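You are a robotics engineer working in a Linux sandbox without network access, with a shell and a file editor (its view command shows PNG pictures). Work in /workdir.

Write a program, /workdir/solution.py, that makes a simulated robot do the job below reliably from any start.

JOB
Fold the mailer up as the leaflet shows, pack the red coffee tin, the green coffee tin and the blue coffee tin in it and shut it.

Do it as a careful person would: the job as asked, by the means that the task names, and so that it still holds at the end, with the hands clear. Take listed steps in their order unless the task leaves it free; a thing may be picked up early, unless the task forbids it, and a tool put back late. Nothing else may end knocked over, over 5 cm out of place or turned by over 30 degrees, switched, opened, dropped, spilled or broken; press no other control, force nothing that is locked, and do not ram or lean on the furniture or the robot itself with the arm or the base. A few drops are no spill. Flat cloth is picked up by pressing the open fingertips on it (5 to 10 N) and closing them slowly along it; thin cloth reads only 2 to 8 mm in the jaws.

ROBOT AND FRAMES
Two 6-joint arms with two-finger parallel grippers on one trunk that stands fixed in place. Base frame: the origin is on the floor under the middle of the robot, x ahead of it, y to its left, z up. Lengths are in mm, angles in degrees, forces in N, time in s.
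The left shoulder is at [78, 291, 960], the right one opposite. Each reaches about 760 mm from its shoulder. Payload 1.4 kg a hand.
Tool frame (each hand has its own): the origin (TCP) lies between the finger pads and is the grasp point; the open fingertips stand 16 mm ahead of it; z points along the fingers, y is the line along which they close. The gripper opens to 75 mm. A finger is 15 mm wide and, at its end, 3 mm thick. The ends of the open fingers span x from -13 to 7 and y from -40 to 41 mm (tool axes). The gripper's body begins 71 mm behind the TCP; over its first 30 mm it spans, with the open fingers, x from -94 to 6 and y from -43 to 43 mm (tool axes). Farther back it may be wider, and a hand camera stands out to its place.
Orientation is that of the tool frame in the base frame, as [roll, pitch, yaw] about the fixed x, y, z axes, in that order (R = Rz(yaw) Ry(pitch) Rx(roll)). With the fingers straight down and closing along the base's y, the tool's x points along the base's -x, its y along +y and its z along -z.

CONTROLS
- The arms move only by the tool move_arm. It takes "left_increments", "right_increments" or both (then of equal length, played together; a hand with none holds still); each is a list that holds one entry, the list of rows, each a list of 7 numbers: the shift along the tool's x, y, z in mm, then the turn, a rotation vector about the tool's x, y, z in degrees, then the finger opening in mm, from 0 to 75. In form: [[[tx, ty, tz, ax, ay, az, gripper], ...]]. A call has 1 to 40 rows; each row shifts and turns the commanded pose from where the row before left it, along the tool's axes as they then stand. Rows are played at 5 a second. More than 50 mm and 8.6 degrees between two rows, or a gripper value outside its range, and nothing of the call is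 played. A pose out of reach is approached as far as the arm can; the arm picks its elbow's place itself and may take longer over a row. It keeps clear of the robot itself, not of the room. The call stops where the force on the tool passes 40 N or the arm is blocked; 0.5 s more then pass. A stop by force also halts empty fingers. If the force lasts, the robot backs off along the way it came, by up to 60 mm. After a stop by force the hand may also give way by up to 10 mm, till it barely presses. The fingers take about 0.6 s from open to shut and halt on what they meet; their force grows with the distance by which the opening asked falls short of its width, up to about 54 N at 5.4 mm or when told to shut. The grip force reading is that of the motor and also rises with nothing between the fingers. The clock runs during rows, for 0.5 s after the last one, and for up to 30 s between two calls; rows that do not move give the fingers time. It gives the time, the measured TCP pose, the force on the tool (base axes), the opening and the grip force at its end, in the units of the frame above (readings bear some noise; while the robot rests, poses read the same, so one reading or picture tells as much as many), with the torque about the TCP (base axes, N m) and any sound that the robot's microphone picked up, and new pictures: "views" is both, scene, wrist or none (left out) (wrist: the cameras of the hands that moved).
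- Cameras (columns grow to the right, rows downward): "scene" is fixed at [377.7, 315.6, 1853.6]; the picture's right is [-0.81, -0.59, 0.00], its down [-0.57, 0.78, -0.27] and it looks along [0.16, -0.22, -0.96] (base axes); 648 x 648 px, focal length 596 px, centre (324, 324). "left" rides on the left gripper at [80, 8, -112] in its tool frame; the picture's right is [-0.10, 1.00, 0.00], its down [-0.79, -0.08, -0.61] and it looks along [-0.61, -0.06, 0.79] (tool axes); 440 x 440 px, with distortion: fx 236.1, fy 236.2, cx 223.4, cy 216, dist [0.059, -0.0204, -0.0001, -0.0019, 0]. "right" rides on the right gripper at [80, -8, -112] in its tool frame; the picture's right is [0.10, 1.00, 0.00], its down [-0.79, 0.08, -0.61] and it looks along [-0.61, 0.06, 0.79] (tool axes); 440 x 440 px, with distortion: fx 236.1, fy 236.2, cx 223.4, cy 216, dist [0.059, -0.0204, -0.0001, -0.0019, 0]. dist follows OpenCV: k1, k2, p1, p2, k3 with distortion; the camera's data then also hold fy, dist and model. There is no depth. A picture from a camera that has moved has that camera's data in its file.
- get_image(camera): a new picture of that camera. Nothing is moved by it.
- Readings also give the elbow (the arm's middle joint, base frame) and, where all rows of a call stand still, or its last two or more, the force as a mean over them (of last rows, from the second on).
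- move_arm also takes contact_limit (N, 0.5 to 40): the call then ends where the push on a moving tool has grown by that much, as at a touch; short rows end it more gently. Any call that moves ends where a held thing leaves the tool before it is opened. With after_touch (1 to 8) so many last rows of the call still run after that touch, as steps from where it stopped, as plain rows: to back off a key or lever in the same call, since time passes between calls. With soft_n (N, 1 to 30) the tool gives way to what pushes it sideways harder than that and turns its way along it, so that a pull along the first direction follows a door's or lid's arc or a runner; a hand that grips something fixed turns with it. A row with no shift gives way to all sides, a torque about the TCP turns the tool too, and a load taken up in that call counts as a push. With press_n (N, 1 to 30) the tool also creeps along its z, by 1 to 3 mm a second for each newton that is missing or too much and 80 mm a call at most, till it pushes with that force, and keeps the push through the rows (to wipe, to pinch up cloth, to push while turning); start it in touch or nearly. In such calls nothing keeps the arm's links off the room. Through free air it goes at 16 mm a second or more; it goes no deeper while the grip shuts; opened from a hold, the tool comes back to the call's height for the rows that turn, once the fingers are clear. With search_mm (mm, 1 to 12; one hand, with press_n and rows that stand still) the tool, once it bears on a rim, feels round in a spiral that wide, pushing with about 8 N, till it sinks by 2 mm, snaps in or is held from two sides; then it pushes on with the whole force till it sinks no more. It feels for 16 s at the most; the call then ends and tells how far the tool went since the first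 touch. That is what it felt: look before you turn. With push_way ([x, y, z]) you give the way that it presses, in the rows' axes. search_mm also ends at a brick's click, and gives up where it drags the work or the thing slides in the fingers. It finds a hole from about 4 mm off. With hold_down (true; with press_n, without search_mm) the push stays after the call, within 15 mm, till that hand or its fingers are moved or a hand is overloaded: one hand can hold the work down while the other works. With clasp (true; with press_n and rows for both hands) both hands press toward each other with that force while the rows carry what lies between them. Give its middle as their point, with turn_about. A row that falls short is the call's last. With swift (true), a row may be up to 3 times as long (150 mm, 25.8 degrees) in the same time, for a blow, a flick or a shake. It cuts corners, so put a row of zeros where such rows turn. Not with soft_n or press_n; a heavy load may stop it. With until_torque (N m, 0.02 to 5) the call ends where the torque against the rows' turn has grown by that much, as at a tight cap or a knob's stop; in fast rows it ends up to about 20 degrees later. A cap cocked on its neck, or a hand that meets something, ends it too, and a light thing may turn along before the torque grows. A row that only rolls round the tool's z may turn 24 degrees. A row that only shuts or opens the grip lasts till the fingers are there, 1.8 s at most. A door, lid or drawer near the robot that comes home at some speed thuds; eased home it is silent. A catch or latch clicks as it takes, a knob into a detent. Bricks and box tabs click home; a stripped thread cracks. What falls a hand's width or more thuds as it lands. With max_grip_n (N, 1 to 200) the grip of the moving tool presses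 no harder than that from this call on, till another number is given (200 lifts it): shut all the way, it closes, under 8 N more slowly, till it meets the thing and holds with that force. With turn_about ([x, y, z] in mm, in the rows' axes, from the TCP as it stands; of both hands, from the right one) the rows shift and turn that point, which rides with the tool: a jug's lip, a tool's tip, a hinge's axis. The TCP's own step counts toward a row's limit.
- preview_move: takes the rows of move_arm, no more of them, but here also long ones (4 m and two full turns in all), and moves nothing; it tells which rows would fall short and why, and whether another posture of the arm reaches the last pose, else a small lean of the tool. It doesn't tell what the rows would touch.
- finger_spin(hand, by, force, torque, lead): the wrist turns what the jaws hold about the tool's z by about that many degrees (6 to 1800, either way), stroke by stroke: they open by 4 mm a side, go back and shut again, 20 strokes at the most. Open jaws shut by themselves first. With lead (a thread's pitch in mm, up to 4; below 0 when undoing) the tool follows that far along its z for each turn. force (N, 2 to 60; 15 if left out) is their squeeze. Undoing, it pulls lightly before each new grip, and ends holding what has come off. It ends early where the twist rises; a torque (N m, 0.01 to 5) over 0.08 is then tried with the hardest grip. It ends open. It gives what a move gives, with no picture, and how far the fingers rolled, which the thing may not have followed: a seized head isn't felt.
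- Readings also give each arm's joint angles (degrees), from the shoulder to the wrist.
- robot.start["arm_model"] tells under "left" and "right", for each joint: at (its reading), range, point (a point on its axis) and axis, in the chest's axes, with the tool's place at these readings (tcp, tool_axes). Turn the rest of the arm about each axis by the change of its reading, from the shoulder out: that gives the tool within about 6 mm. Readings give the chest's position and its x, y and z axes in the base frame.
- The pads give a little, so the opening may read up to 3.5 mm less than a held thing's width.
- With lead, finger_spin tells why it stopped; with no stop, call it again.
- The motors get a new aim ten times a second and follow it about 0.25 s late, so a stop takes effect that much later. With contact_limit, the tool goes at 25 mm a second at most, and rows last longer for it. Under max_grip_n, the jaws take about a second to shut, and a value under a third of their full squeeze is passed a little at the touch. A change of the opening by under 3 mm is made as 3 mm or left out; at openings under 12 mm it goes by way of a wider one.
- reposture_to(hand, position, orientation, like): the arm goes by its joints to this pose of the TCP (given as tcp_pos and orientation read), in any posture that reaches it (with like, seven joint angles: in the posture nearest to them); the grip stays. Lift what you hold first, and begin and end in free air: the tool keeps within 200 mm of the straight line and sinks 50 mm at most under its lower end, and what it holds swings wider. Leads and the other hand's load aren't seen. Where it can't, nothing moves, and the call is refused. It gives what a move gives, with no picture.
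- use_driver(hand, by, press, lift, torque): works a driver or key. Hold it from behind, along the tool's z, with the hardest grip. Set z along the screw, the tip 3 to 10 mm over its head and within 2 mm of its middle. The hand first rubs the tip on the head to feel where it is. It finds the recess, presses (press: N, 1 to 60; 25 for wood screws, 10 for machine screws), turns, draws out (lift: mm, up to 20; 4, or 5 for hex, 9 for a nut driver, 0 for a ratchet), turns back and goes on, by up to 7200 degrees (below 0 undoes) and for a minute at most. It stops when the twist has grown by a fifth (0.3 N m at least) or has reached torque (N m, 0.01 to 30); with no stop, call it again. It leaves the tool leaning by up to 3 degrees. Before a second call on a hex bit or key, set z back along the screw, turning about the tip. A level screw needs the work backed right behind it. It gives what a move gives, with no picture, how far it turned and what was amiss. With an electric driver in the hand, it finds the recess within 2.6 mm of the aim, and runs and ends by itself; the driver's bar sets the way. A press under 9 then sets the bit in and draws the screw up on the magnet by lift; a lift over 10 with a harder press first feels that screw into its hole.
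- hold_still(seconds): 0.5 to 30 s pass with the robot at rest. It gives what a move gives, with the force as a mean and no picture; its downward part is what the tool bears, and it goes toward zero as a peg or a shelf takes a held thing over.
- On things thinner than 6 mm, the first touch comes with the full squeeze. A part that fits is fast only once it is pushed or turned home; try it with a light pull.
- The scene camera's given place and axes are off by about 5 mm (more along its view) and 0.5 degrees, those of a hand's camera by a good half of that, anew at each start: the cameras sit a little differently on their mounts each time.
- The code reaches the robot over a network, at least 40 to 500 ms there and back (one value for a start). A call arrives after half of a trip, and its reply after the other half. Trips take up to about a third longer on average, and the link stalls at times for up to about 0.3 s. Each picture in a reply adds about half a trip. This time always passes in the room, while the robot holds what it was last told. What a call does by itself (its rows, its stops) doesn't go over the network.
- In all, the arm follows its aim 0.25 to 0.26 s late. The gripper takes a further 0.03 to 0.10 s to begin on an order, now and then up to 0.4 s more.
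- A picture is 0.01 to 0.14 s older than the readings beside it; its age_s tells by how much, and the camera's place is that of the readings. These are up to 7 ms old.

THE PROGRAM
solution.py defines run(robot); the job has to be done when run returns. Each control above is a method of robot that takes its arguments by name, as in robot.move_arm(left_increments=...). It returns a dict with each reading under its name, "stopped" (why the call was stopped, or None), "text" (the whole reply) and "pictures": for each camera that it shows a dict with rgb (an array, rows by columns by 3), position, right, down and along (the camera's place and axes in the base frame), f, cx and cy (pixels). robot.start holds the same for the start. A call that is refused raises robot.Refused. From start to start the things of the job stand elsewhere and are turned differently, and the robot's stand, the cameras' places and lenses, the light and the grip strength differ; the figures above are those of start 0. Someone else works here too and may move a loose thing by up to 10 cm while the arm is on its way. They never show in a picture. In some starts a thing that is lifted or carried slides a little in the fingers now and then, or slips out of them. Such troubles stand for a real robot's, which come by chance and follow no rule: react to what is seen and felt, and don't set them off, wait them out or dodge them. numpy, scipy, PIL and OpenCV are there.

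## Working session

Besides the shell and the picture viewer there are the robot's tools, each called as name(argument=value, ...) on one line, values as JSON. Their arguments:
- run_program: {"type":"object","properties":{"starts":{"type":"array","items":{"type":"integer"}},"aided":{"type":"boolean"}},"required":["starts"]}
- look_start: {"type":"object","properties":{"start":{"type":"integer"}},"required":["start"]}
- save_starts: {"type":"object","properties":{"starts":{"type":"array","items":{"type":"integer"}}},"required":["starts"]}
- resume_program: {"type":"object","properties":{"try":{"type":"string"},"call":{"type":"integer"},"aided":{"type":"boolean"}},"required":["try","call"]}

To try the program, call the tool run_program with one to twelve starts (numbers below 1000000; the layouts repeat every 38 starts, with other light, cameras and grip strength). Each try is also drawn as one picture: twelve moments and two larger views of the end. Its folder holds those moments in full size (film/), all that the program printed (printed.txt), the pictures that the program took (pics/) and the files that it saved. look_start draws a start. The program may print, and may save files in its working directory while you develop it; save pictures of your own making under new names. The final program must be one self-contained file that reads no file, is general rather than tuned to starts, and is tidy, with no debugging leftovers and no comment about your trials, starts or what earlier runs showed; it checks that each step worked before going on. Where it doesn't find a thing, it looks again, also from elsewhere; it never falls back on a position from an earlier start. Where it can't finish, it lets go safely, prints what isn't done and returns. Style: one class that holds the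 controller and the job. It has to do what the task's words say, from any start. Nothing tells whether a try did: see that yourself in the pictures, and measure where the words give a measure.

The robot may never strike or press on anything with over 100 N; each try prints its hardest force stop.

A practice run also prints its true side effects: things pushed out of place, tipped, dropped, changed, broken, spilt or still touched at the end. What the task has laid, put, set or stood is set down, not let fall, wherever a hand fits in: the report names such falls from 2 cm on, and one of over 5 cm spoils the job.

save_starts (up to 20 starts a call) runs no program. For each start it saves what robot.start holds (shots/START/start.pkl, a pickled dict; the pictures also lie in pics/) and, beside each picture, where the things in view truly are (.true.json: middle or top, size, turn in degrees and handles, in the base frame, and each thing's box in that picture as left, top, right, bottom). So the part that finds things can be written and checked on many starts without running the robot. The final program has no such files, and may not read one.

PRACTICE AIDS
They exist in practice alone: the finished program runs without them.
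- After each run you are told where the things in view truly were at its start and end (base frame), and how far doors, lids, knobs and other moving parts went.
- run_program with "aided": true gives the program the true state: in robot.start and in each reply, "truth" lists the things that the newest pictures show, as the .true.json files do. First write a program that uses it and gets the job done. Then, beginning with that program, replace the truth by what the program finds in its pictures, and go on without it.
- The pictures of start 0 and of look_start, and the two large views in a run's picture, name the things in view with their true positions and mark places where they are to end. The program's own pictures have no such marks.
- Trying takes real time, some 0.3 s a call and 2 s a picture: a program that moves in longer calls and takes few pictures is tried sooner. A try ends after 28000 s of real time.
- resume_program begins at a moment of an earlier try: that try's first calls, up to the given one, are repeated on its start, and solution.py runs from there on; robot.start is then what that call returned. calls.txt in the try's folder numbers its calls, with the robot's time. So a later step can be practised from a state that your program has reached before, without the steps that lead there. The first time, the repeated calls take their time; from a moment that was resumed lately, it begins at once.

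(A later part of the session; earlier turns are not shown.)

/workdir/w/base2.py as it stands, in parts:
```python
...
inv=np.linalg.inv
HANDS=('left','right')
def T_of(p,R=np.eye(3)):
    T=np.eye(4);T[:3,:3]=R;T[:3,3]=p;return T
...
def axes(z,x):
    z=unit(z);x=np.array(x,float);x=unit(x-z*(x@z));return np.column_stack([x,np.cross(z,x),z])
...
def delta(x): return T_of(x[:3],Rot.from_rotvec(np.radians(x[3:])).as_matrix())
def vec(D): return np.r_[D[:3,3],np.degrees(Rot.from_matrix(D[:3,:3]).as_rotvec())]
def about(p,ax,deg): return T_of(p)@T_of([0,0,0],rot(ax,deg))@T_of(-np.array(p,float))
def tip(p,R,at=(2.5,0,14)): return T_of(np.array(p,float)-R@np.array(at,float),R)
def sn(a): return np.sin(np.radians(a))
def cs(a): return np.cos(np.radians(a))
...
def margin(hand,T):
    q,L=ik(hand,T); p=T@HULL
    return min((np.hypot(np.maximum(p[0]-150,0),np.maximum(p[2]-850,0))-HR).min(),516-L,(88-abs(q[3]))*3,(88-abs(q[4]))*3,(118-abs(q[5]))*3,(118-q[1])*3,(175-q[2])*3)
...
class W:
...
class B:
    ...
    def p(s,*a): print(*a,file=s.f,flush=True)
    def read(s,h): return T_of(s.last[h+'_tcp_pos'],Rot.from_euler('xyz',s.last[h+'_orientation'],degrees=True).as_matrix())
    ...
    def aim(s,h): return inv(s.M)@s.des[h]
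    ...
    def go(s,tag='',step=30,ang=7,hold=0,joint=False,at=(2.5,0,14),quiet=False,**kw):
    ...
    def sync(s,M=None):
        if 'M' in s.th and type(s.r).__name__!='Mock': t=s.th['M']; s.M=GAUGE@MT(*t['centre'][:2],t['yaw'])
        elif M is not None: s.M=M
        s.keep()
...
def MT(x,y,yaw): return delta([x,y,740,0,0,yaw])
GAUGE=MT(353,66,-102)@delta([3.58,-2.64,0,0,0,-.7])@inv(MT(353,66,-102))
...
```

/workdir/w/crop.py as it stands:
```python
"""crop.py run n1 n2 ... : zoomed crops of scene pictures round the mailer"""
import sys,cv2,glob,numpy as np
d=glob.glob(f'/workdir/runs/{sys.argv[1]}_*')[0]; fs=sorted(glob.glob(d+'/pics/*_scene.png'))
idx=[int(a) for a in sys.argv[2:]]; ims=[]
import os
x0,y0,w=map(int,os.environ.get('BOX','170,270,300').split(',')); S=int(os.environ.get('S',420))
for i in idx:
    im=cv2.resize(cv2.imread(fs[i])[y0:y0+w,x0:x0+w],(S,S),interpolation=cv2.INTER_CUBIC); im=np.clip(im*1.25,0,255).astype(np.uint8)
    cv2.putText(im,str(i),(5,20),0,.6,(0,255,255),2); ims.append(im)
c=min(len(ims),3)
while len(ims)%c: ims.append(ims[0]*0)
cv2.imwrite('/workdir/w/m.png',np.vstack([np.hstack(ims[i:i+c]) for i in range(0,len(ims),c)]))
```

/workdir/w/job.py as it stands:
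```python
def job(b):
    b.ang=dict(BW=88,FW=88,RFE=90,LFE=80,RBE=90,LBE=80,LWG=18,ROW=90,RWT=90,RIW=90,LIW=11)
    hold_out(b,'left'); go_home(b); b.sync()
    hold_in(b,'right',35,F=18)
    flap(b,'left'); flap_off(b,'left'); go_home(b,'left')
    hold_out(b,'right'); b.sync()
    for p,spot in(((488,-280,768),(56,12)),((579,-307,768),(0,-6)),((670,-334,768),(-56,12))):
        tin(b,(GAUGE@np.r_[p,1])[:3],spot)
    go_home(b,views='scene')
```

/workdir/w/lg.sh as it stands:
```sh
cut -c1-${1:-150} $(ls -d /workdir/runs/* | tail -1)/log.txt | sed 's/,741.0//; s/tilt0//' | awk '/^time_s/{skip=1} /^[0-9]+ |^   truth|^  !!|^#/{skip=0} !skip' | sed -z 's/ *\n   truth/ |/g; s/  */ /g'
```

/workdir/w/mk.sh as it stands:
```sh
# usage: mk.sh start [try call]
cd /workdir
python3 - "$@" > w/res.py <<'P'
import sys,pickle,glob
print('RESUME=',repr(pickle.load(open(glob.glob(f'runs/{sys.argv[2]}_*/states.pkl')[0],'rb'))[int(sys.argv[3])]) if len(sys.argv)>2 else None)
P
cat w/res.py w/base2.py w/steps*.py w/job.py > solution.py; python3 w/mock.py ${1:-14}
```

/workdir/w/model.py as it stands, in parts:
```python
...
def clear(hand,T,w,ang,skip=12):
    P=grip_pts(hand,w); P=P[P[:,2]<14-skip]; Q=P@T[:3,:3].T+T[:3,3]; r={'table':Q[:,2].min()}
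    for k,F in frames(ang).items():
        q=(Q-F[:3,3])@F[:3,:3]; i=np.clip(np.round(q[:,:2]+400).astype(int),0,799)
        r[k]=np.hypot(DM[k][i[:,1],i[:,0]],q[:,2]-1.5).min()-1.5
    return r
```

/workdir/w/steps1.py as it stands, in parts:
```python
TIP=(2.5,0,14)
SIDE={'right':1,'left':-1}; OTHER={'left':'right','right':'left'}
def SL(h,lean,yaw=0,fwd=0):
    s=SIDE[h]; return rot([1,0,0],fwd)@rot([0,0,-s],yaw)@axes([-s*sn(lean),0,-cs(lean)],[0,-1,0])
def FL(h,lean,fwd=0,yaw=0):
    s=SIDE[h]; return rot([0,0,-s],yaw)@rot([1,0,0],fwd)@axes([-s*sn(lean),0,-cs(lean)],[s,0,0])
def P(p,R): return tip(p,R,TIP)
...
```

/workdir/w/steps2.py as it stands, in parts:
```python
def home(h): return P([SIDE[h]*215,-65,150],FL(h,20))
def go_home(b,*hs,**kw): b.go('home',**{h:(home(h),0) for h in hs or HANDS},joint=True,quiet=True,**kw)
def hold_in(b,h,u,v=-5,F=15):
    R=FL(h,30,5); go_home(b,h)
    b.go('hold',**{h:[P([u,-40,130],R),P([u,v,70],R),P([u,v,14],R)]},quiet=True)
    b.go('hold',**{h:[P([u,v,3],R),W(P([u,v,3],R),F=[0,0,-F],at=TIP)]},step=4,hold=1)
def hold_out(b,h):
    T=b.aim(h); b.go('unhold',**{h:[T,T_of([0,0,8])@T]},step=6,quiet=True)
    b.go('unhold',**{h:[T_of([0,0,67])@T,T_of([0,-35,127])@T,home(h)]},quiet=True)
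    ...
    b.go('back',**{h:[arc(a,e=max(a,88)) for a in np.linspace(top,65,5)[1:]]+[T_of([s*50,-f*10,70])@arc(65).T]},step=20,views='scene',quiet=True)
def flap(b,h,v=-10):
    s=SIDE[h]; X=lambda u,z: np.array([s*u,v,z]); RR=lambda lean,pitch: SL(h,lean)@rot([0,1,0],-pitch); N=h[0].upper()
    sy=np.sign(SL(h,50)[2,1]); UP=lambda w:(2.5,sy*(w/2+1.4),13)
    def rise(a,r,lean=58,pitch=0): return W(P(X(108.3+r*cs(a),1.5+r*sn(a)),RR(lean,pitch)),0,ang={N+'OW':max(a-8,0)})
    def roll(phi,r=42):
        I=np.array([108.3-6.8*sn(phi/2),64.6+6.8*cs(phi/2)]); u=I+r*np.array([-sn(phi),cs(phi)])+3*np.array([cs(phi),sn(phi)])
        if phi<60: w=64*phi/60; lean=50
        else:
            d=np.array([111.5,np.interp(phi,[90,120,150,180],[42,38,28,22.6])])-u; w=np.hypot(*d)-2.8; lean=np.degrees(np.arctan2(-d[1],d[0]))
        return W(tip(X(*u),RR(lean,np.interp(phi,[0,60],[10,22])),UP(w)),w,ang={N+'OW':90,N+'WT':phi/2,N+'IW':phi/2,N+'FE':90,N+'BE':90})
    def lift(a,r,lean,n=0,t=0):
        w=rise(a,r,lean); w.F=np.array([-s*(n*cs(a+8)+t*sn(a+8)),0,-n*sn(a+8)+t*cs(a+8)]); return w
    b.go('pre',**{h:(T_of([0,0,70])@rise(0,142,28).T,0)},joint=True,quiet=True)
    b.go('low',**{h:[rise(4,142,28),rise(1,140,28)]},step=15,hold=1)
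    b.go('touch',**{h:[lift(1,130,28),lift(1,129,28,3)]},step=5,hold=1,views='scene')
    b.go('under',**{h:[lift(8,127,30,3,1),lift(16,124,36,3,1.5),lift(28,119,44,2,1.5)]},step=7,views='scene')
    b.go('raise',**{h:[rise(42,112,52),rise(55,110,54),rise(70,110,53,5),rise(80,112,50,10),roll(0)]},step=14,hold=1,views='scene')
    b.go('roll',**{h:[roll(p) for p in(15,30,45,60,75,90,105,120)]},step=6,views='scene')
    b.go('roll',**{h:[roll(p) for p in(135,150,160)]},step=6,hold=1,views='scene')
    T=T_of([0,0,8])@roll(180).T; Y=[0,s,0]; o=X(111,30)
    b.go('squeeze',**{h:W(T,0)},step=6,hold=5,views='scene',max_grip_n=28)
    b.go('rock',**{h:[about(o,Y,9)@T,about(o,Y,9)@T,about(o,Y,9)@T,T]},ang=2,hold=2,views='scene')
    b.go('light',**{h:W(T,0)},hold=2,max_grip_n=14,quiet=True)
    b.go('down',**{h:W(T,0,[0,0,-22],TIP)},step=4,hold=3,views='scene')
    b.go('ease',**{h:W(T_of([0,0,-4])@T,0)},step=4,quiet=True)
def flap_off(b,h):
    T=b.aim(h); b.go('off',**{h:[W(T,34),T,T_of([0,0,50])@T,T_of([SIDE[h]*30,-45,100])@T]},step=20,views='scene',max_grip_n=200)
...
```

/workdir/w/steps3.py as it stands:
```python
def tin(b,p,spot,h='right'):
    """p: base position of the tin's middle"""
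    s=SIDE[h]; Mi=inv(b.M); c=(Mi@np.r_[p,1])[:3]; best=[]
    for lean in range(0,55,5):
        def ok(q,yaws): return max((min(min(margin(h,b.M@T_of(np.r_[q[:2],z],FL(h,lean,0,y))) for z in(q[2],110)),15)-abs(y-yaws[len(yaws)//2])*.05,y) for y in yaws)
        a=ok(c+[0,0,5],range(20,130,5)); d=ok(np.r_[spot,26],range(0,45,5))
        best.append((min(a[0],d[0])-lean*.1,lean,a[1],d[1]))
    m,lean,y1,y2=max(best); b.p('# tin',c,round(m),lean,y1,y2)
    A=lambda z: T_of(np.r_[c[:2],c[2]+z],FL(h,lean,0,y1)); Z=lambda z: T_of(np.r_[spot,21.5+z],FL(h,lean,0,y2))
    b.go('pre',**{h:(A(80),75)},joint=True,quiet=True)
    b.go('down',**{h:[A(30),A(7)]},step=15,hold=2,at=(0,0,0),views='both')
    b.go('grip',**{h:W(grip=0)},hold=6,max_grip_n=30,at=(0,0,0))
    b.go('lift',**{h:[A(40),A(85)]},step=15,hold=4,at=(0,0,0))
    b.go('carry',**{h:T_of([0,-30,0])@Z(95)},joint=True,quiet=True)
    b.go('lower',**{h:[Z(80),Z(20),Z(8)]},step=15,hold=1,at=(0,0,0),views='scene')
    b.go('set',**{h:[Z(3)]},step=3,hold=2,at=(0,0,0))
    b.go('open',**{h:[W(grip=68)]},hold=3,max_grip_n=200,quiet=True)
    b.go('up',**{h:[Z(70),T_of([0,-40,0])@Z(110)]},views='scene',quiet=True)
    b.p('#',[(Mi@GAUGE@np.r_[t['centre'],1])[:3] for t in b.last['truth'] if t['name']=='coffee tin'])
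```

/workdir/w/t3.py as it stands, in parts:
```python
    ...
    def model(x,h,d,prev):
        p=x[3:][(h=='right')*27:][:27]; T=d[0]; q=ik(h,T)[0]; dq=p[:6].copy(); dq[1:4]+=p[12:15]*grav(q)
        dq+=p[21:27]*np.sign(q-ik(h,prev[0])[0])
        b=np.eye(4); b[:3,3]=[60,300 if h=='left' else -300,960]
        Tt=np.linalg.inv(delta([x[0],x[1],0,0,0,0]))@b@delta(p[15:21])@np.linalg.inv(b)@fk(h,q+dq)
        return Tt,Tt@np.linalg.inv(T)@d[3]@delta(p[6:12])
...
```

View /workdir/w/m.png

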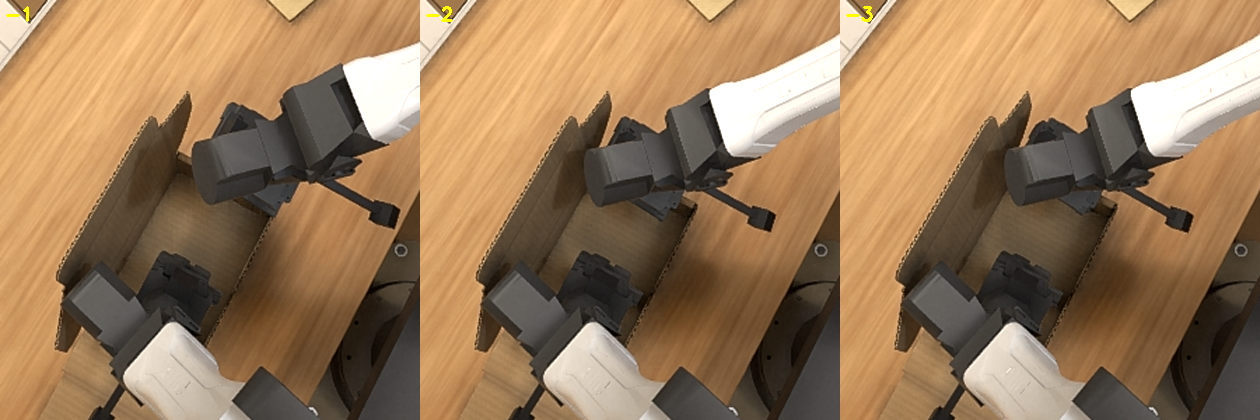

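```bash
cd /workdir; python3 - <<'E'
import re
s=open('w/steps2.py').read()
s=s.replace("def flap(b,h,v=-10):","def flap(b,h,v=-22):")
s+='''def slide(b,x,y,yaw,h):
    """the hand h has hold of a side wall"""
    N=MT(x,y,yaw); T=b.aim(h); D=vec(inv(b.M)@N)
    b.go('slide',**{h:[W(T_of([0,0,2])@delta(D*t)@T) for t in(0,.5,1)]},step=15,hold=1,max_grip_n=25); b.M=N
'''
open('w/steps2.py','w').write(s)
open('w/steps3.py','w').write(open('w/model.py').read()+'''
def tin(b,p,spot,h='right'):
    """p: base position of the tin's middle"""
    s=SIDE[h]; Mi=inv(b.M); c=(Mi@np.r_[p,1])[:3]; best=[]
    for lean in range(0,55,5):
        def ok(q,yaws,box): return max((min(min(min(margin(h,b.M@T_of(np.r_[q[:2],z],FL(h,lean,0,y))),min(v for k,v in clear(h,T_of(np.r_[q[:2],z],FL(h,lean,0,y)),68,b.ang).items() if k not in('F','table')) if box else 99) for z in(q[2],100)),12)-abs(y-yaws[len(yaws)//2])*.02,y) for y in yaws)
        a=ok(c+[0,0,5],range(20,130,5),0); d=ok(np.r_[spot,28],range(-30,35,5),1)
        best.append((min(a[0],d[0])-lean*.05,lean,a[1],d[1]))
    m,lean,y1,y2=max(best); b.p('# tin',c,round(m),lean,y1,y2); print('tin',c,round(m),lean,y1,y2)
    A=lambda z: T_of(np.r_[c[:2],c[2]+z],FL(h,lean,0,y1)); Z=lambda z: T_of(np.r_[spot,21.5+z],FL(h,lean,0,y2))
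    via=T_of([210,-25,115],FL(h,lean,0,0))
    b.go('pre',**{h:[(via,75),(A(80),75)]},joint=True,quiet=True)
    b.go('down',**{h:[A(30),A(7)]},step=15,hold=2,at=(0,0,0),views='both')
    b.go('grip',**{h:W(grip=0)},hold=6,max_grip_n=30,at=(0,0,0))
    b.go('lift',**{h:[A(40),A(85)]},step=15,hold=4,at=(0,0,0))
    b.go('carry',**{h:[via,T_of([0,-25-spot[1],0])@Z(95)]},joint=True,quiet=True)
    b.go('lower',**{h:[Z(80),Z(20),Z(11)]},step=15,hold=1,at=(0,0,0),views='scene')
    b.go('set',**{h:[Z(6)]},step=3,hold=2,at=(0,0,0))
    b.go('open',**{h:[W(grip=68)]},hold=3,max_grip_n=200,quiet=True)
    b.go('up',**{h:[Z(70),T_of([0,-25-spot[1],0])@Z(95)]},views='scene',quiet=True)
    b.p('#',[(Mi@GAUGE@np.r_[t['centre'],1])[:3] for t in b.last['truth'] if t['name']=='coffee tin'])
''')
open('w/job.py','w').write('''def job(b):
    b.ang=dict(BW=88,FW=88,RFE=90,LFE=80,RBE=90,LBE=80,LWG=18,ROW=90,RWT=90,RIW=90,LIW=11)
    hold_out(b,'left'); go_home(b); b.sync()
    hold_in(b,'right',35,F=18)
    flap(b,'left'); hold_out(b,'right'); slide(b,406,40,-90,'left'); flap_off(b,'left'); go_home(b,'left',views='scene'); b.sync()
    for p,spot in(((488,-280,768),(-62,0)),((579,-307,768),(62,0)),((670,-334,768),(0,0))):
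        tin(b,(GAUGE@np.r_[p,1])[:3],spot)
    go_home(b,views='scene')
''')
E
sh w/mk.sh 14 040 166
```

```text
near touch/l LIW:6@1
near raise/l LIW:-1@3
near roll/l LWG:4@2 LOW:3@7 LFE:6@7 LWT:6@7
near roll/l LFE:3@1 LOW:0@1 LWT:2@2 LIW:4@2
near squeeze/l LFE:-1@0 LOW:-1@0 LWT:-1@0 LIW:-1@0
near rock/l LFE:-1@3 LOW:-1@3 LWT:-1@3 LIW:-1@3
near light/l LFE:-1@0 LOW:0@0 LWT:-1@0 LIW:-1@0
near down/l LFE:-1@0 LOW:0@0 LWT:-1@0 LIW:-1@0
near ease/l LFE:-1@0 LOW:0@0 LWT:-1@0 LIW:-1@0
near slide/l LFE:-1@0 LOW:0@0 LWT:-1@0 LIW:-1@1
near off/l LIW:2@0
tin [325 74 28] 9 30 75 0
tin [353 165 28] 11 15 75 0
tin [381 256 28] 10 45 75 0
mock time 143
```

resume_program(try="runs/040_start14", call=166, aided=true)

```text
start 14: the program ran to its end; ended at 590 s after 51 calls; force stops 0; side effects: none; picture: runs/041_start14/film.png
truly, at the start (base frame, mm): mailer middle [353.0, 66.0, 741.0], turned -102.0 degrees; coffee tin middle [488.0, -280.0, 768.0], turned 64.0 degrees; mailer inside top [357.0, 65.0, 743.0], turned -102.0 degrees; coffee tin middle [579.0, -307.0, 768.0], turned 73.0 degrees; coffee tin middle [670.0, -334.0, 768.0], turned 82.0 degrees; mailer front wall middle [258.0, 86.0, 741.0], turned to 0.0 degrees (shut 90.0, open 0.0); mailer right front ear middle [231.0, -46.0, 741.0], turned to -0.0 degrees (shut 90.0, open 0.0); mailer right outer wall middle [324.0, -71.0, 741.0], turned to 0.0 degrees (shut 90.0, open 0.0); mailer right wall top middle [317.0, -106.0, 741.0], turned to 0.0 degrees (shut 90.0, open 0.0); mailer right inner wall middle [310.0, -139.0, 741.0], turned to 0.0 degrees (shut 90.0, open 0.0); mailer back wall middle [449.0, 45.0, 741.0], turned to -0.0 degrees (shut 90.0, open 0.0); mailer right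 back ear middle [420.0, -86.0, 741.0], turned to 0.0 degrees (shut 90.0, open 0.0); mailer left front ear middle [286.0, 217.0, 741.0], turned to -0.0 degrees (shut 90.0, open 0.0); mailer left outer wall middle [382.0, 202.0, 741.0], turned to 0.0 degrees (shut 90.0, open 0.0); mailer left wall top middle [389.0, 237.0, 741.0], turned to 0.0 degrees (shut 90.0, open 0.0); mailer left back ear middle [476.0, 177.0, 741.0], turned to 0.0 degrees (shut 90.0, open 0.0)
truly, at the end (base frame, mm): mailer middle [413.0, 50.0, 741.0], turned -99.0 degrees; coffee tin middle [416.0, 100.0, 761.0], turned 140.0 degrees; mailer inside top [417.0, 49.0, 743.0], turned -99.0 degrees; coffee tin middle [400.0, -21.0, 761.0], turned 148.0 degrees; coffee tin middle [404.0, 41.0, 761.0], turned 158.0 degrees; mailer left wall top middle [429.0, 154.0, 805.0], turned to 80.3 degrees (shut 90.0, open 0.0); mailer left lid wing middle [478.0, 149.0, 872.0], turned to 62.7 degrees (shut 90.0, open 0.0); mailer right wall top middle [396.0, -54.0, 805.0], turned to 80.8 degrees (shut 90.0, open 0.0); mailer right lid wing middle [463.0, -80.0, 871.0], turned to 1.1 degrees (shut 90.0, open 0.0); mailer left front ear middle [393.0, 160.0, 772.0], turned to 89.6 degrees (shut 90.0, open 0.0); mailer left outer wall middle [430.0, 157.0, 773.0], turned to 89.6 degrees (shut 90.0, open 0.0); mailer left inner wall middle [429.0, 150.0, 775.0], turned to 99.0 degrees (shut 90.0, open 0.0); mailer right outer wall middle [396.0, -57.0, 773.0], turned to 89.6 degrees (shut 90.0, open 0.0); mailer right inner wall middle [397.0, -50.0, 775.0], turned to 98.5 degrees (shut 90.0, open 0.0); mailer right back ear middle [433.0, -60.0, 772.0], turned to 89.6 degrees (shut 90.0, open 0.0); mailer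 left back ear middle [466.0, 148.0, 772.0], turned to 89.6 degrees (shut 90.0, open 0.0)
truly, parts that move: mailer front wall turns from 90 (shut) to 0 (open) degrees: 0 at the start, 0 to 89.4 on the way, 89.4 at the end; mailer right front ear turns from 90 (shut) to 0 (open) degrees: -0 at the start, -0 to 89.7 on the way, 89.6 at the end; mailer right outer wall turns from 90 (shut) to 0 (open) degrees: 0 at the start, 0 to 90.1 on the way, 89.6 at the end; mailer right wall top turns from 90 (shut) to 0 (open) degrees: 0 at the start, 0 to 80.8 on the way, 80.8 at the end; mailer right inner wall turns from 90 (shut) to 0 (open) degrees: 0 at the start, 0 to 111.2 on the way, 98.5 at the end; mailer back wall turns from 90 (shut) to 0 (open) degrees: -0 at the start, -0 to 89.1 on the way, 89.1 at the end; mailer right back ear turns from 90 (shut) to 0 (open) degrees: 0 at the start, 0 to 89.7 on the way, 89.6 at the end; mailer left front ear turns from 90 (shut) to 0 (open) degrees: -0 at the start, -0 to 90 on the way, 89.6 at the end
tin [314 115 28] 9 30 75 0
tin [331 209 28] 11 15 75 0
tin [348 302 28] 10 45 75 0
```

```bash
cd /workdir; sh w/lg.sh 170 | sed 's/ r \[[^]]*\] F/ F/'; BOX=170,220,330 python3 w/crop.py 041 8 10 -1
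```

```text
172 hold r [37 -8.6 1.4] e [1.6 -3.6 -1.6] F [-0.9 -0.2 21] w 0.0 | @0,1,0
174 low l [-250 -24 5.2] e [-1.3 -2.5 1.2] F [-1.4 1.9 -0.3] w 0.0 | @0,1,0
175 touch l [-241 -24 2.9] e [-3.7 -1.6 -0.8] F [-6.0 0.1 0.5] w 0.0 | @0,1,0
176 under l [-212 -24 59] e [1.1 -1.8 1.6] F [-0.9 -2.7 0.7] w 0.0 | @0,1,0 LIW=29 LOW=12 LWT=12
177 raise l [-125 -18.3 104] e [-13.1 3.5 -8.1] F [-5.9 1.2 1.0] w 0.0 | @0,1,0 BW=84 LFE=89 LIW=6 LOW=81 LWT=-1
178 roll l [-87 -16.9 45] e [0.7 4.7 2.5] F [-2.3 -4.0 3.5] w 46.0 | @0,1,0 BW=86 LBE=90 LFE=90 LIW=48 LOW=90
179 roll l [-97 -16.8 28] e [0.6 4.8 2.6] F [-0.1 0.4 2.6] w 24.5 | @0,1,0 LWG=133
180 squeeze l [-99 -16.6 29] e [5.7 5.0 -0.6] F [-0.1 2.5 -6.2] w 20.0 | @0,1,0 LOW=89 LWG=130
181 rock l [-105 -22 31] e [-0.2 -0.1 0.9] F [-0.6 -1.2 0.4] w 9.0 | @-0,-1,1 L=-3 LOW=90 LWG=122
 !! down heard: click, click
183 down l [-107 -22 28] e [-2.0 0.0 -1.4] F [0.8 0.7 17.9] w 9.2 | @-0,-1,1 FW=89
187 slide l [-11.6 -20 30] e [-0.2 -1.3 2.0] F [-2.1 -1.2 0.5] w 9.0 | @94,-4,-2 BW=88 LWG=123
188 off l [-134 -64 129] e [1.1 2.4 1.0] F [1.1 2.1 -0.8] w 34.0 | @-0,-4,-7 LWG=81 LWT=80 | @-0,-4,-7 L=-1
# tin [314 115 28] 9 30 75 0
191 down r [317 117 34] e [2.9 1.7 -0.7] F [0.1 -0.0 1.3] w 75.0 | @0,0,-0
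192 grip r [317 116 33] e [3.1 0.5 -1.7] F [-0.1 -0.8 0.2] w 52.8 | @0,0,-0
193 lift r [315 116 110] e [1.1 0.2 -2.7] F [0.2 0.0 -1.7] w 52.8 | @0,0,-0 FW=89
195 lower r [-59 -0.8 32] e [2.7 -0.8 -1.0] F [-1.0 -0.5 1.1] w 52.8 | @-7,1,-3 BW=89 LWG=62
196 set r [-61 -0.8 27] e [1.0 -0.8 -0.2] F [3.9 -2.2 2.5] w 52.8 | @-8,1,-3 | @-10,3,-4 LIW=99
# [array([-60, 2.8, 21]), array([331, 209, 28]), array([348, 302, 28])]
# tin [331 209 28] 11 15 75 0
200 down r [334 209 36] e [2.9 0.6 0.7] F [-0.2 -0.1 1.2] w 74.8 | @-10,3,-4
201 grip r [334 209 33] e [2.8 0.2 -2.0] F [-0.1 -0.7 0.0] w 53.5 | @-10,3,-4
202 lift r [333 208 108] e [1.9 -0.5 -4.5] F [0.1 -1.4 -1.2] w 53.5 | @-10,3,-4
204 lower r [65 0.1 33] e [3.3 0.1 0.7] F [-0.4 -0.0 0.7] w 53.5 | @-7,5,-3,tilt1 L=-3
205 set r [64 -1.4 28] e [1.9 -1.4 0.8] F [1.4 -1.1 0.9] w 53.5 | @-7,6,-3,tilt1 | @-7,6,-3 L=-1
# [array([-57, 4.1, 21]), array([65, 0.8, 21]), array([348, 302, 28])]
# tin [348 302 28] 10 45 75 0
209 down r [350 302 33] e [1.7 -0.1 -2.1] F [0.1 -1.9 1.3] w 74.5 | @-7,6,-3
210 grip r [350 301 32] e [1.2 -0.6 -2.6] F [-0.0 -2.3 0.0] w 53.2 | @-7,6,-3
211 lift r [349 299 107] e [1.0 -2.7 -6.0] F [0.1 0.4 -1.7] w 53.2 | @-7,6,-3
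213 lower r [2.3 -2.4 31] e [2.3 -2.4 -1.3] F [2.7 -2.5 0.7] w 53.2 | @-7,6,-3
214 set r [2.9 -2.5 28] e [2.9 -2.5 0.1] F [0.6 -1.1 1.0] w 53.2 | @-7,6,-3 | @-7,6,-3
# [array([-57, 4.1, 21]), array([3.2, -1.7, 21])] | @-7,6,-3
# calls 217
```

View /workdir/w/m.png

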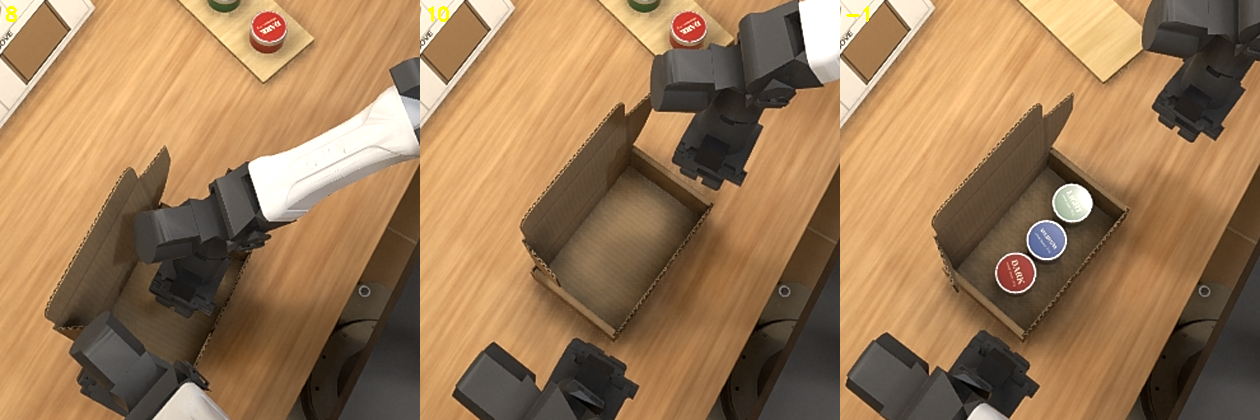

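```bash
cd /workdir; cat > w/steps4.py <<'E'
def hold_tin(b,h,u,v=-5,F=16):
    R=FL(h,15,30); go_home(b,h)
    b.go('hold',**{h:[P([u,-45,130],R),P([u,v-5,75],R),P([u,v,52],R)]},quiet=True)
    b.go('hold',**{h:[P([u,v,41],R),W(P([u,v,41],R),F=[0,0,-F],at=TIP)]},step=4,hold=1)
def unhold_tin(b,h):
    T=b.aim(h); b.go('unhold',**{h:[T,T_of([0,0,8])@T]},step=6,quiet=True)
    b.go('unhold',**{h:[T_of([0,-5,35])@T,T_of([0,-45,90])@T,home(h)]},quiet=True)
def tuck(b,h='right',top=152,r=36,u=72):
    s=SIDE[h]; Hn=np.array([0,66.5,191.5]); R0=axes([-s,0,0],[0,0,-1])
    G=lambda a,uu=u,g=None: W(about(Hn,[1,0,0],a)@P(Hn+[s*uu,0,r],R0),g,ang={'TF':a} if uu==u else None)
    b.go('pre',**{h:[W(P([s*200,0,228],SL(h,70)),50),G(0,170,50)]},joint=True,quiet=True)
    b.go('in',**{h:[G(0,120),G(0)]},step=20,hold=1,views='both')
    b.go('grip',**{h:W(grip=0)},hold=5,max_grip_n=25,views='scene')
    for a1,a2 in((0,50),(50,100),(100,130),(130,top)):
        b.go('roll',**{h:[G(a) for a in np.linspace(a1,a2,8)[1:]]},hold=1,views='scene')
    b.go('back',**{h:[G(a) for a in np.linspace(top,82,8)[1:]]},hold=1,views='scene')
    b.go('open',**{h:[W(grip=30),W(grip=30),G(82,170)]},max_grip_n=200,views='scene')
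    b.go('pre',**{h:[W(P([s*200,0,228],SL(h,70)),0)]},joint=True,quiet=True)
def wing(b,h,top=165,z=122,r=36):
    s=SIDE[h]; U=np.array([s,0,0.]); n=np.array([0,-1.,0]); E=h[0].upper()+'WG'
    RR=lambda a: SL(h,np.interp(a,[40,160],[62,62]),np.interp(a,[40,160],[0,48]))
    def arc(a,e=None): return W(P(np.array([97.2*s,66.5,z])+r*(U*cs(a)+n*sn(a))+4*(U*sn(a)-n*cs(a)),RR(a)),0,ang={E:e} if e else None)
    b.go('pre',**{h:(P([s*200,0,z],RR(0)),0)},joint=True,quiet=True)
    b.go('in',**{h:[P([s*190,95,z],RR(0)),P([s*130,95,z],RR(0))]},quiet=True)
    for a1,a2 in((-20,60),(60,140),(140,top),(top,top+12)):
        b.go('wing',**{h:[arc(a,min(a,160)) for a in np.linspace(a1,a2,6)[1:]]},step=12,hold=1,views='scene')
    b.go('back',**{h:[arc(a,max(a,88)) for a in np.linspace(top,65,5)[1:]]+[T_of([s*60,-20,0])@arc(65).T]},step=20,views='scene',quiet=True)
E
cat > w/job.py <<'E'
def job(b):
    b.ang=dict(BW=89,FW=89,RFE=90,LFE=90,RBE=90,LBE=90,LWG=62,ROW=90,RWT=81,RIW=99,LOW=90,LWT=81,LIW=99)
    b.sync()
    hold_tin(b,'left',-52); tuck(b); wing(b,'right'); go_home(b,'right'); unhold_tin(b,'left'); b.sync()
    hold_tin(b,'right',65); wing(b,'left'); go_home(b,'left',views='scene')
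E
sh w/mk.sh 14 041 217
```

```text
near grip/r TF:0@0
near roll/r TF:0@3
margin roll right 4 -4.5 [17.9 33 144 -90 67 -87]
margin roll right 5 -12.1 [17.9 36 144 -92 67 -95]
margin roll right 6 -18.6 [17.8 39 143 -94 67 -102]
near roll/r TF:-1@6
margin roll right 0 -22.0 [17.7 40 142 -95 67 -106]
margin roll right 1 -24.8 [17.6 42 142 -96 67 -110]
margin roll right 2 -27.3 [17.4 44 141 -97 67 -115]
margin roll right 3 -29.2 [17.3 45 140 -98 68 -119]
margin roll right 4 -30.5 [17.0 47 139 -98 68 -123]
margin roll right 5 -31.4 [16.8 48 138 -98 68 -127]
margin roll right 6 -41.2 [16.5 50 136 -99 68 -132]
near roll/r TF:-1@2 RWG:6@6
margin roll right 0 -50.7 [16.4 51 135 -99 69 -135]
margin roll right 1 -60.1 [16.1 52 134 -99 69 -138]
margin roll right 2 -69.5 [15.9 52 133 -98 69 -141]
margin roll right 3 -79.0 [15.7 53 132 -98 69 -144]
margin roll right 4 -88.4 [15.5 54 131 -98 69 -147]
margin roll right 5 -97.8 [15.3 55 130 -97 70 -151]
margin roll right 6 -107.2 [15.0 55 129 -97 70 -154]
near roll/r TF:0@0 RWG:-1@5
margin back right 0 -92.2 [15.8 53 132 -98 69 -144]
margin back right 1 -62.2 [16.4 50 136 -99 68 -134]
margin back right 2 -32.2 [17.0 47 139 -98 68 -124]
margin back right 3 -29.0 [17.5 43 141 -97 67 -114]
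margin back right 4 -23.7 [17.8 39 143 -95 67 -104]
margin back right 5 -15.9 [17.9 35 144 -92 67 -94]
margin back right 6 -5.9 [17.8 32 144 -88 67 -84]
near back/r TF:-1@5 RWG:-1@0
margin open right 0 -0.3 [17.8 32 144 -88 67 -84]
margin open right 1 -0.3 [17.8 32 144 -88 67 -84]
margin open right 2 -12.4 [-0.4 30 150 -92 85 -84]
margin pre right 0 0.9 [-4.5 19.8 108 46 71 2.3]
near wing/r RWG:-1@1
near wing/r RWG:3@4
near wing/r L:-1@4 RWG:-1@3
near back/r RWG:3@0
margin in left 0 -56.6 [8.8 84 14.5 107 -60 30]
margin in left 1 -42.8 [2.4 83 14.5 97 -63 17.8]
margin wing left 0 -1.8 [3.0 69 43 84 -62 19.2]
near wing/l LWG:-1@1
near wing/l LWG:3@4
near wing/l L:-1@4 LWG:-1@3
near back/l LWG:3@0
mock time 99
```

```bash
cd /workdir; cat > /tmp/t.py <<'E'
RESUME=None
exec(open('w/base2.py').read()); exec(open('w/steps1.py').read())
Hn=np.array([0,66.5,191.5])
for M in((410,40,-90),(410,-20,-90),(410,100,-90),(450,40,-90),(410,40,-105),(410,40,-75)):
  for h in HANDS:
    s=SIDE[h]; o=[]
    for be in range(-30,91,15):
        R0=axes([-s*cs(be),0,-sn(be)],[s*sn(be),0,-cs(be)])
        m=[margin(h,MT(*M)@about(Hn,[1,0,0],a)@P(Hn+[s*72,0,30],R0)) for a in range(0,161,5)]
        bad=[i*5 for i,x in enumerate(m) if x<3]
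        o.append(f'{be}:{bad[0] if bad else 999}')
    print(M,h,*o)
E
python3 /tmp/t.py
```

```text
(410, 40, -90) left -30:0 -15:0 0:0 15:90 30:85 45:85 60:85 75:0 90:0
(410, 40, -90) right -30:0 -15:0 0:115 15:90 30:90 45:90 60:90 75:0 90:0
(410, -20, -90) left -30:0 -15:0 0:110 15:90 30:90 45:90 60:90 75:0 90:0
(410, -20, -90) right -30:0 -15:0 0:105 15:90 30:85 45:85 60:90 75:0 90:0
(410, 100, -90) left -30:0 -15:0 0:0 15:90 30:90 45:85 60:85 75:85 90:0
(410, 100, -90) right -30:0 -15:0 0:120 15:95 30:90 45:95 60:0 75:0 90:0
(450, 40, -90) left -30:0 -15:0 0:0 15:95 30:90 45:90 60:0 75:0 90:0
(450, 40, -90) right -30:0 -15:0 0:120 15:95 30:95 45:90 60:0 75:0 90:0
(410, 40, -105) left -30:0 -15:0 0:0 15:0 30:0 45:0 60:0 75:0 90:0
(410, 40, -105) right -30:0 -15:0 0:80 15:85 30:85 45:90 60:90 75:95 90:0
(410, 40, -75) left -30:0 -15:0 0:75 15:80 30:85 45:85 60:90 75:90 90:0
(410, 40, -75) right -30:0 -15:0 0:0 15:100 30:95 45:0 60:0 75:0 90:0
```

```bash
cd /workdir; python3 - <<'E'
s=open('w/steps4.py').read()
i=s.index('def tuck'); j=s.index('def wing')
s=s[:i]+'''def tuck(b,h='right',top=84,r=30,u=62,be=35):
    s=SIDE[h]; Hn=np.array([0,66.5,191.5]); R0=axes([-s*cs(be),0,-sn(be)],[s*sn(be),0,-cs(be)])
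    G=lambda a,back=0,g=None: W(about(Hn,[1,0,0],a)@P(Hn+[s*u,0,r],R0)@T_of([0,0,-back]),g,ang=None if back else {'TF':a})
    b.go('pre',**{h:[W(P([s*200,0,228],SL(h,50)),50),G(0,70,50)]},joint=True,quiet=True)
    b.go('in',**{h:[G(0)]},step=20,hold=1,views='both')
    b.go('grip',**{h:W(grip=0)},hold=5,max_grip_n=25,views='scene')
    for a1,a2 in((0,45),(45,top)):
        b.go('roll',**{h:[G(a) for a in np.linspace(a1,a2,8)[1:]]},hold=1,views='scene')
    b.go('back',**{h:[G(a) for a in np.linspace(top,42,6)[1:]]},hold=1,views='scene')
    b.go('open',**{h:[W(grip=30),W(grip=30),G(42,55)]},max_grip_n=200,views='scene')
    R=FL(h,20,12); sy=-np.sign(R[1,1])
    def Q(a,off=3,r=47):
        p=Hn+[s*50,0,0]+r*np.array([0,-sn(a),cs(a)])+off*np.array([0,cs(a),sn(a)]); w=56 if a<90 else 69-p[1]
        return W(tip(p,R,(2.5,sy*(w/2+1.4),14)),w,ang={'TF':max(a,42)})
    b.go('pre',**{h:[(T_of([s*60,0,20])@Q(35,20).T,56),Q(35,20)]},joint=True,quiet=True)
    for a1,a2 in((35,70),(70,110),(110,150)):
        b.go('push',**{h:[Q(a) for a in np.linspace(a1,a2,6)[1:]]},step=8,hold=1,views='scene')
    b.go('squeeze',**{h:W(Q(160).T,0)},hold=6,max_grip_n=14,views='scene')
    b.go('back',**{h:[Q(a) for a in np.linspace(150,70,8)]+[T_of([s*120,-20,10])@Q(70).T]},step=15,max_grip_n=200,views='scene',quiet=True)
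    b.ang['TF']=85
'''+s[j:]
s=s.replace("np.interp(a,[40,160],[62,62])","np.interp(a,[40,160],[45,58])").replace("s*190,95","s*190,88").replace("s*130,95","s*130,88")
open('w/steps4.py','w').write(s)
E
sh w/mk.sh 14 041 217
```

```text
near grip/r TF:-1@0
near roll/r TF:0@3
near roll/r TF:-1@6
near back/r TF:0@0
near push/r TF:4@0
near push/r L:-1@4 TF:-1@4
near squeeze/r L:5@0 TF:-1@0
near back/r L:-1@1 TF:-1@1
near wing/r RWG:-1@1
near wing/r RWG:2@4 L:6@4
near wing/r L:-1@4 RWG:-1@4
near back/r RWG:2@0
margin in left 0 -31.3 [5.6 78 14.5 98 -46 16.9]
near wing/l LWG:-1@1
near wing/l LWG:2@4 L:6@4
near wing/l L:-1@4 LWG:-1@4
near back/l LWG:2@0
mock time 100
```

```bash
cd /workdir; sed -i 's/np.interp(a,\[40,160\],\[0,48\])/np.interp(a,[20,160],[15,48])/; s/s\*190,88/s*176,88/' w/steps4.py; sh w/mk.sh 14 041 217 | grep -v '^near'
```

```text
mock time 101
```

resume_program(try="runs/041_start14", call=217, aided=true)

```text
start 14: the program ran to its end; ended at 696 s after 37 calls; force stops 0; side effects: sample green is still touched; picture: runs/042_start14/film.png
truly, at the start (base frame, mm): mailer middle [353.0, 66.0, 741.0], turned -102.0 degrees; coffee tin middle [488.0, -280.0, 768.0], turned 64.0 degrees; mailer inside top [357.0, 65.0, 743.0], turned -102.0 degrees; coffee tin middle [579.0, -307.0, 768.0], turned 73.0 degrees; coffee tin middle [670.0, -334.0, 768.0], turned 82.0 degrees; mailer front wall middle [258.0, 86.0, 741.0], turned to 0.0 degrees (shut 90.0, open 0.0); mailer right front ear middle [231.0, -46.0, 741.0], turned to -0.0 degrees (shut 90.0, open 0.0); mailer right outer wall middle [324.0, -71.0, 741.0], turned to 0.0 degrees (shut 90.0, open 0.0); mailer right wall top middle [317.0, -106.0, 741.0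], turned to 0.0 degrees (shut 90.0, open 0.0); mailer right inner wall middle [310.0, -139.0, 741.0], turned to 0.0 degrees (shut 90.0, open 0.0); mailer back wall middle [449.0, 45.0, 741.0], turned to -0.0 degrees (shut 90.0, open 0.0); mailer right back ear middle [420.0, -86.0, 741.0], turned to 0.0 degrees (shut 90.0, open 0.0); mailer left front ear middle [286.0, 217.0, 741.0], turned to -0.0 degrees (shut 90.0, open 0.0); mailer left outer wall middle [382.0, 202.0, 741.0], turned to 0.0 degrees (shut 90.0, open 0.0); mailer left wall top middle [389.0, 237.0, 741.0], turned to 0.0 degrees (shut 90.0, open 0.0); mailer left back ear middle [476.0, 177.0, 741.0], turned to 0.0 degrees (shut 90.0, open 0.0)
truly, at the end (base frame, mm): mailer middle [412.0, 64.0, 741.0], turned -100.0 degrees; coffee tin middle [418.0, 109.0, 761.0], turned 138.0 degrees; mailer inside top [416.0, 64.0, 743.0], turned -100.0 degrees; coffee tin middle [400.0, -7.0, 761.0], turned 148.0 degrees; coffee tin middle [403.0, 55.0, 761.0], turned 158.0 degrees; mailer right wall top middle [394.0, -39.0, 805.0], turned to 80.8 degrees (shut 90.0, open 0.0); mailer right inner wall middle [395.0, -36.0, 775.0], turned to 98.5 degrees (shut 90.0, open 0.0); mailer right outer wall middle [394.0, -43.0, 773.0], turned to 89.6 degrees (shut 90.0, open 0.0); mailer right back ear middle [431.0, -46.0, 772.0], turned to 89.6 degrees (shut 90.0, open 0.0); mailer front wall middle [346.0, 76.0, 773.0], turned to 89.5 degrees (shut 90.0, open 0.0); mailer back wall middle [478.0, 53.0, 773.0], turned to 89.1 degrees (shut 90.0, open 0.0); mailer right lid wing middle [450.0, -62.0, 871.0], turned to 28.1 degrees (shut 90.0, open 0.0); mailer lid middle [481.0, 52.0, 869.0], turned to -1.4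 degrees (shut 90.0, open 0.0); mailer tuck flap middle [456.0, 57.0, 934.0], turned to 91.5 degrees (shut 90.0, open 0.0); mailer left wall top middle [430.0, 168.0, 805.0], turned to 80.3 degrees (shut 90.0, open 0.0); mailer left lid wing middle [475.0, 152.0, 872.0], turned to 89.1 degrees (shut 90.0, open 0.0)
truly, parts that move: mailer front wall turns from 90 (shut) to 0 (open) degrees: 0 at the start, 0 to 89.5 on the way, 89.5 at the end; mailer right front ear turns from 90 (shut) to 0 (open) degrees: -0 at the start, -0 to 89.6 on the way, 89.6 at the end; mailer right outer wall turns from 90 (shut) to 0 (open) degrees: 0 at the start, 0 to 89.6 on the way, 89.6 at the end; mailer right wall top turns from 90 (shut) to 0 (open) degrees: 0 at the start, 0 to 80.8 on the way, 80.8 at the end; mailer right inner wall turns from 90 (shut) to 0 (open) degrees: 0 at the start, 0 to 98.5 on the way, 98.5 at the end; mailer back wall turns from 90 (shut) to 0 (open) degrees: -0 at the start, -0 to 91.2 on the way, 89.1 at the end; mailer right back ear turns from 90 (shut) to 0 (open) degrees: 0 at the start, 0 to 89.6 on the way, 89.6 at the end; mailer left front ear turns from 90 (shut) to 0 (open) degrees: -0 at the start, -0 to 90 on the way, 89.6 at the end
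```

```bash
cd /workdir; sh w/lg.sh 170 | sed 's/ r \[[^]]*\] F/ F/'; BOX=150,220,330 python3 w/crop.py 042 3 8 9 13 15 -1
```

```text
220 hold l [-53 -7.3 40] e [-1.0 -2.3 -0.9] F [0.1 -0.6 17.4] w 0.0 | @-0,-0,0
222 in r [61 65 222] e [-0.5 -1.1 0.2] F [-0.5 -0.3 0.4] w 50.5 | @-0,-0,0
223 grip r [62 67 220] e [-0.5 0.2 -1.9] F [0.3 -0.0 0.0] w 2.5 | @-0,-0,0 L=1
224 roll r [62 45 214] e [-0.5 -0.4 1.2] F [0.7 0.1 4.1] w 2.5 | @-0,-0,0 L=2 TF=42
225 roll r [63 36 197] e [1.3 -1.1 2.7] F [2.5 -1.2 4.1] w 2.5 | @-0,-0,0 TF=83
226 back r [62 48 215] e [0.4 1.6 0.9] F [1.8 -0.4 -0.2] w 2.5 | @-0,-0,0 L=1 TF=42
227 open r [106 25 237] e [-1.2 0.1 -0.3] F [-2.1 1.8 -0.1] w 30.5 | @-0,-0,0 TF=41
229 push r [49 54 218] e [-1.2 1.9 1.4] F [-2.0 2.2 1.8] w 56.5 | @-0,-0,0 BW=91 L=8 TF=49
230 push r [49 44 190] e [-0.5 -1.9 6.6] F [0.6 -0.9 10.7] w 49.2 | @-0,-0,0 L=12 TF=100
231 push r [48 54 158] e [-2.4 -2.1 2.0] F [0.7 -1.8 5.2] w 26.5 | @-0,-0,0 L=3 TF=153
232 squeeze r [47 52 151] e [-2.9 -7.1 -0.1] F [-0.4 -0.8 3.7] w 8.5 | @-0,-0,0 L=9 TF=172 | @-0,-0,0 L=1 TF=92
236 wing r [125 50 120] e [6.1 12.5 -1.6] F [3.5 4.1 -0.7] w 0.0 | @-0,-0,0 RWG=22
237 wing r [87 57 122] e [14.7 16.7 -0.3] F [12.3 -0.2 5.3] w 0.0 | @-10,-1,0 L=13 RWG=45
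238 wing r [80 70 121] e [16.4 17.1 -0.7] F [9.8 -0.2 3.5] w 0.0 | @-15,3,3 L=9 RWG=54
239 wing r [77 78 121] e [15.6 16.9 -0.7] F [9.3 -1.7 4.1] w 0.0 | @-16,4,3 L=5 RWG=56 | @-14,-3,-1 L=2 RWG=28
246 hold r [65 -5.9 41] e [0.1 -0.9 0.2] F [0.9 -0.0 16.7] w 0.0 | @0,0,-0
249 wing l [-118 37 121] e [0.8 -0.0 -1.0] F [-0.5 2.0 -0.2] w 0.0 | @0,0,-0
250 wing l [-73 38 119] e [-1.1 -2.5 -2.6] F [-1.6 0.8 -1.0] w 0.0 | @0,0,-0 BW=90 L=-2 LWG=133
251 wing l [-64 49 119] e [-0.7 -4.4 -3.0] F [-0.6 -3.6 0.5] w 0.0 | @0,0,-0 BW=88 L=-4 LWG=151
252 wing l [-59 56 121] e [2.1 -5.0 -0.9] F [-0.0 -3.8 0.4] w 0.0 | @0,0,-0 L=-5 LWG=162 | @0,0,-0 BW=89 L=-1 LWG=89 | @0,0,-0
# calls 254
```

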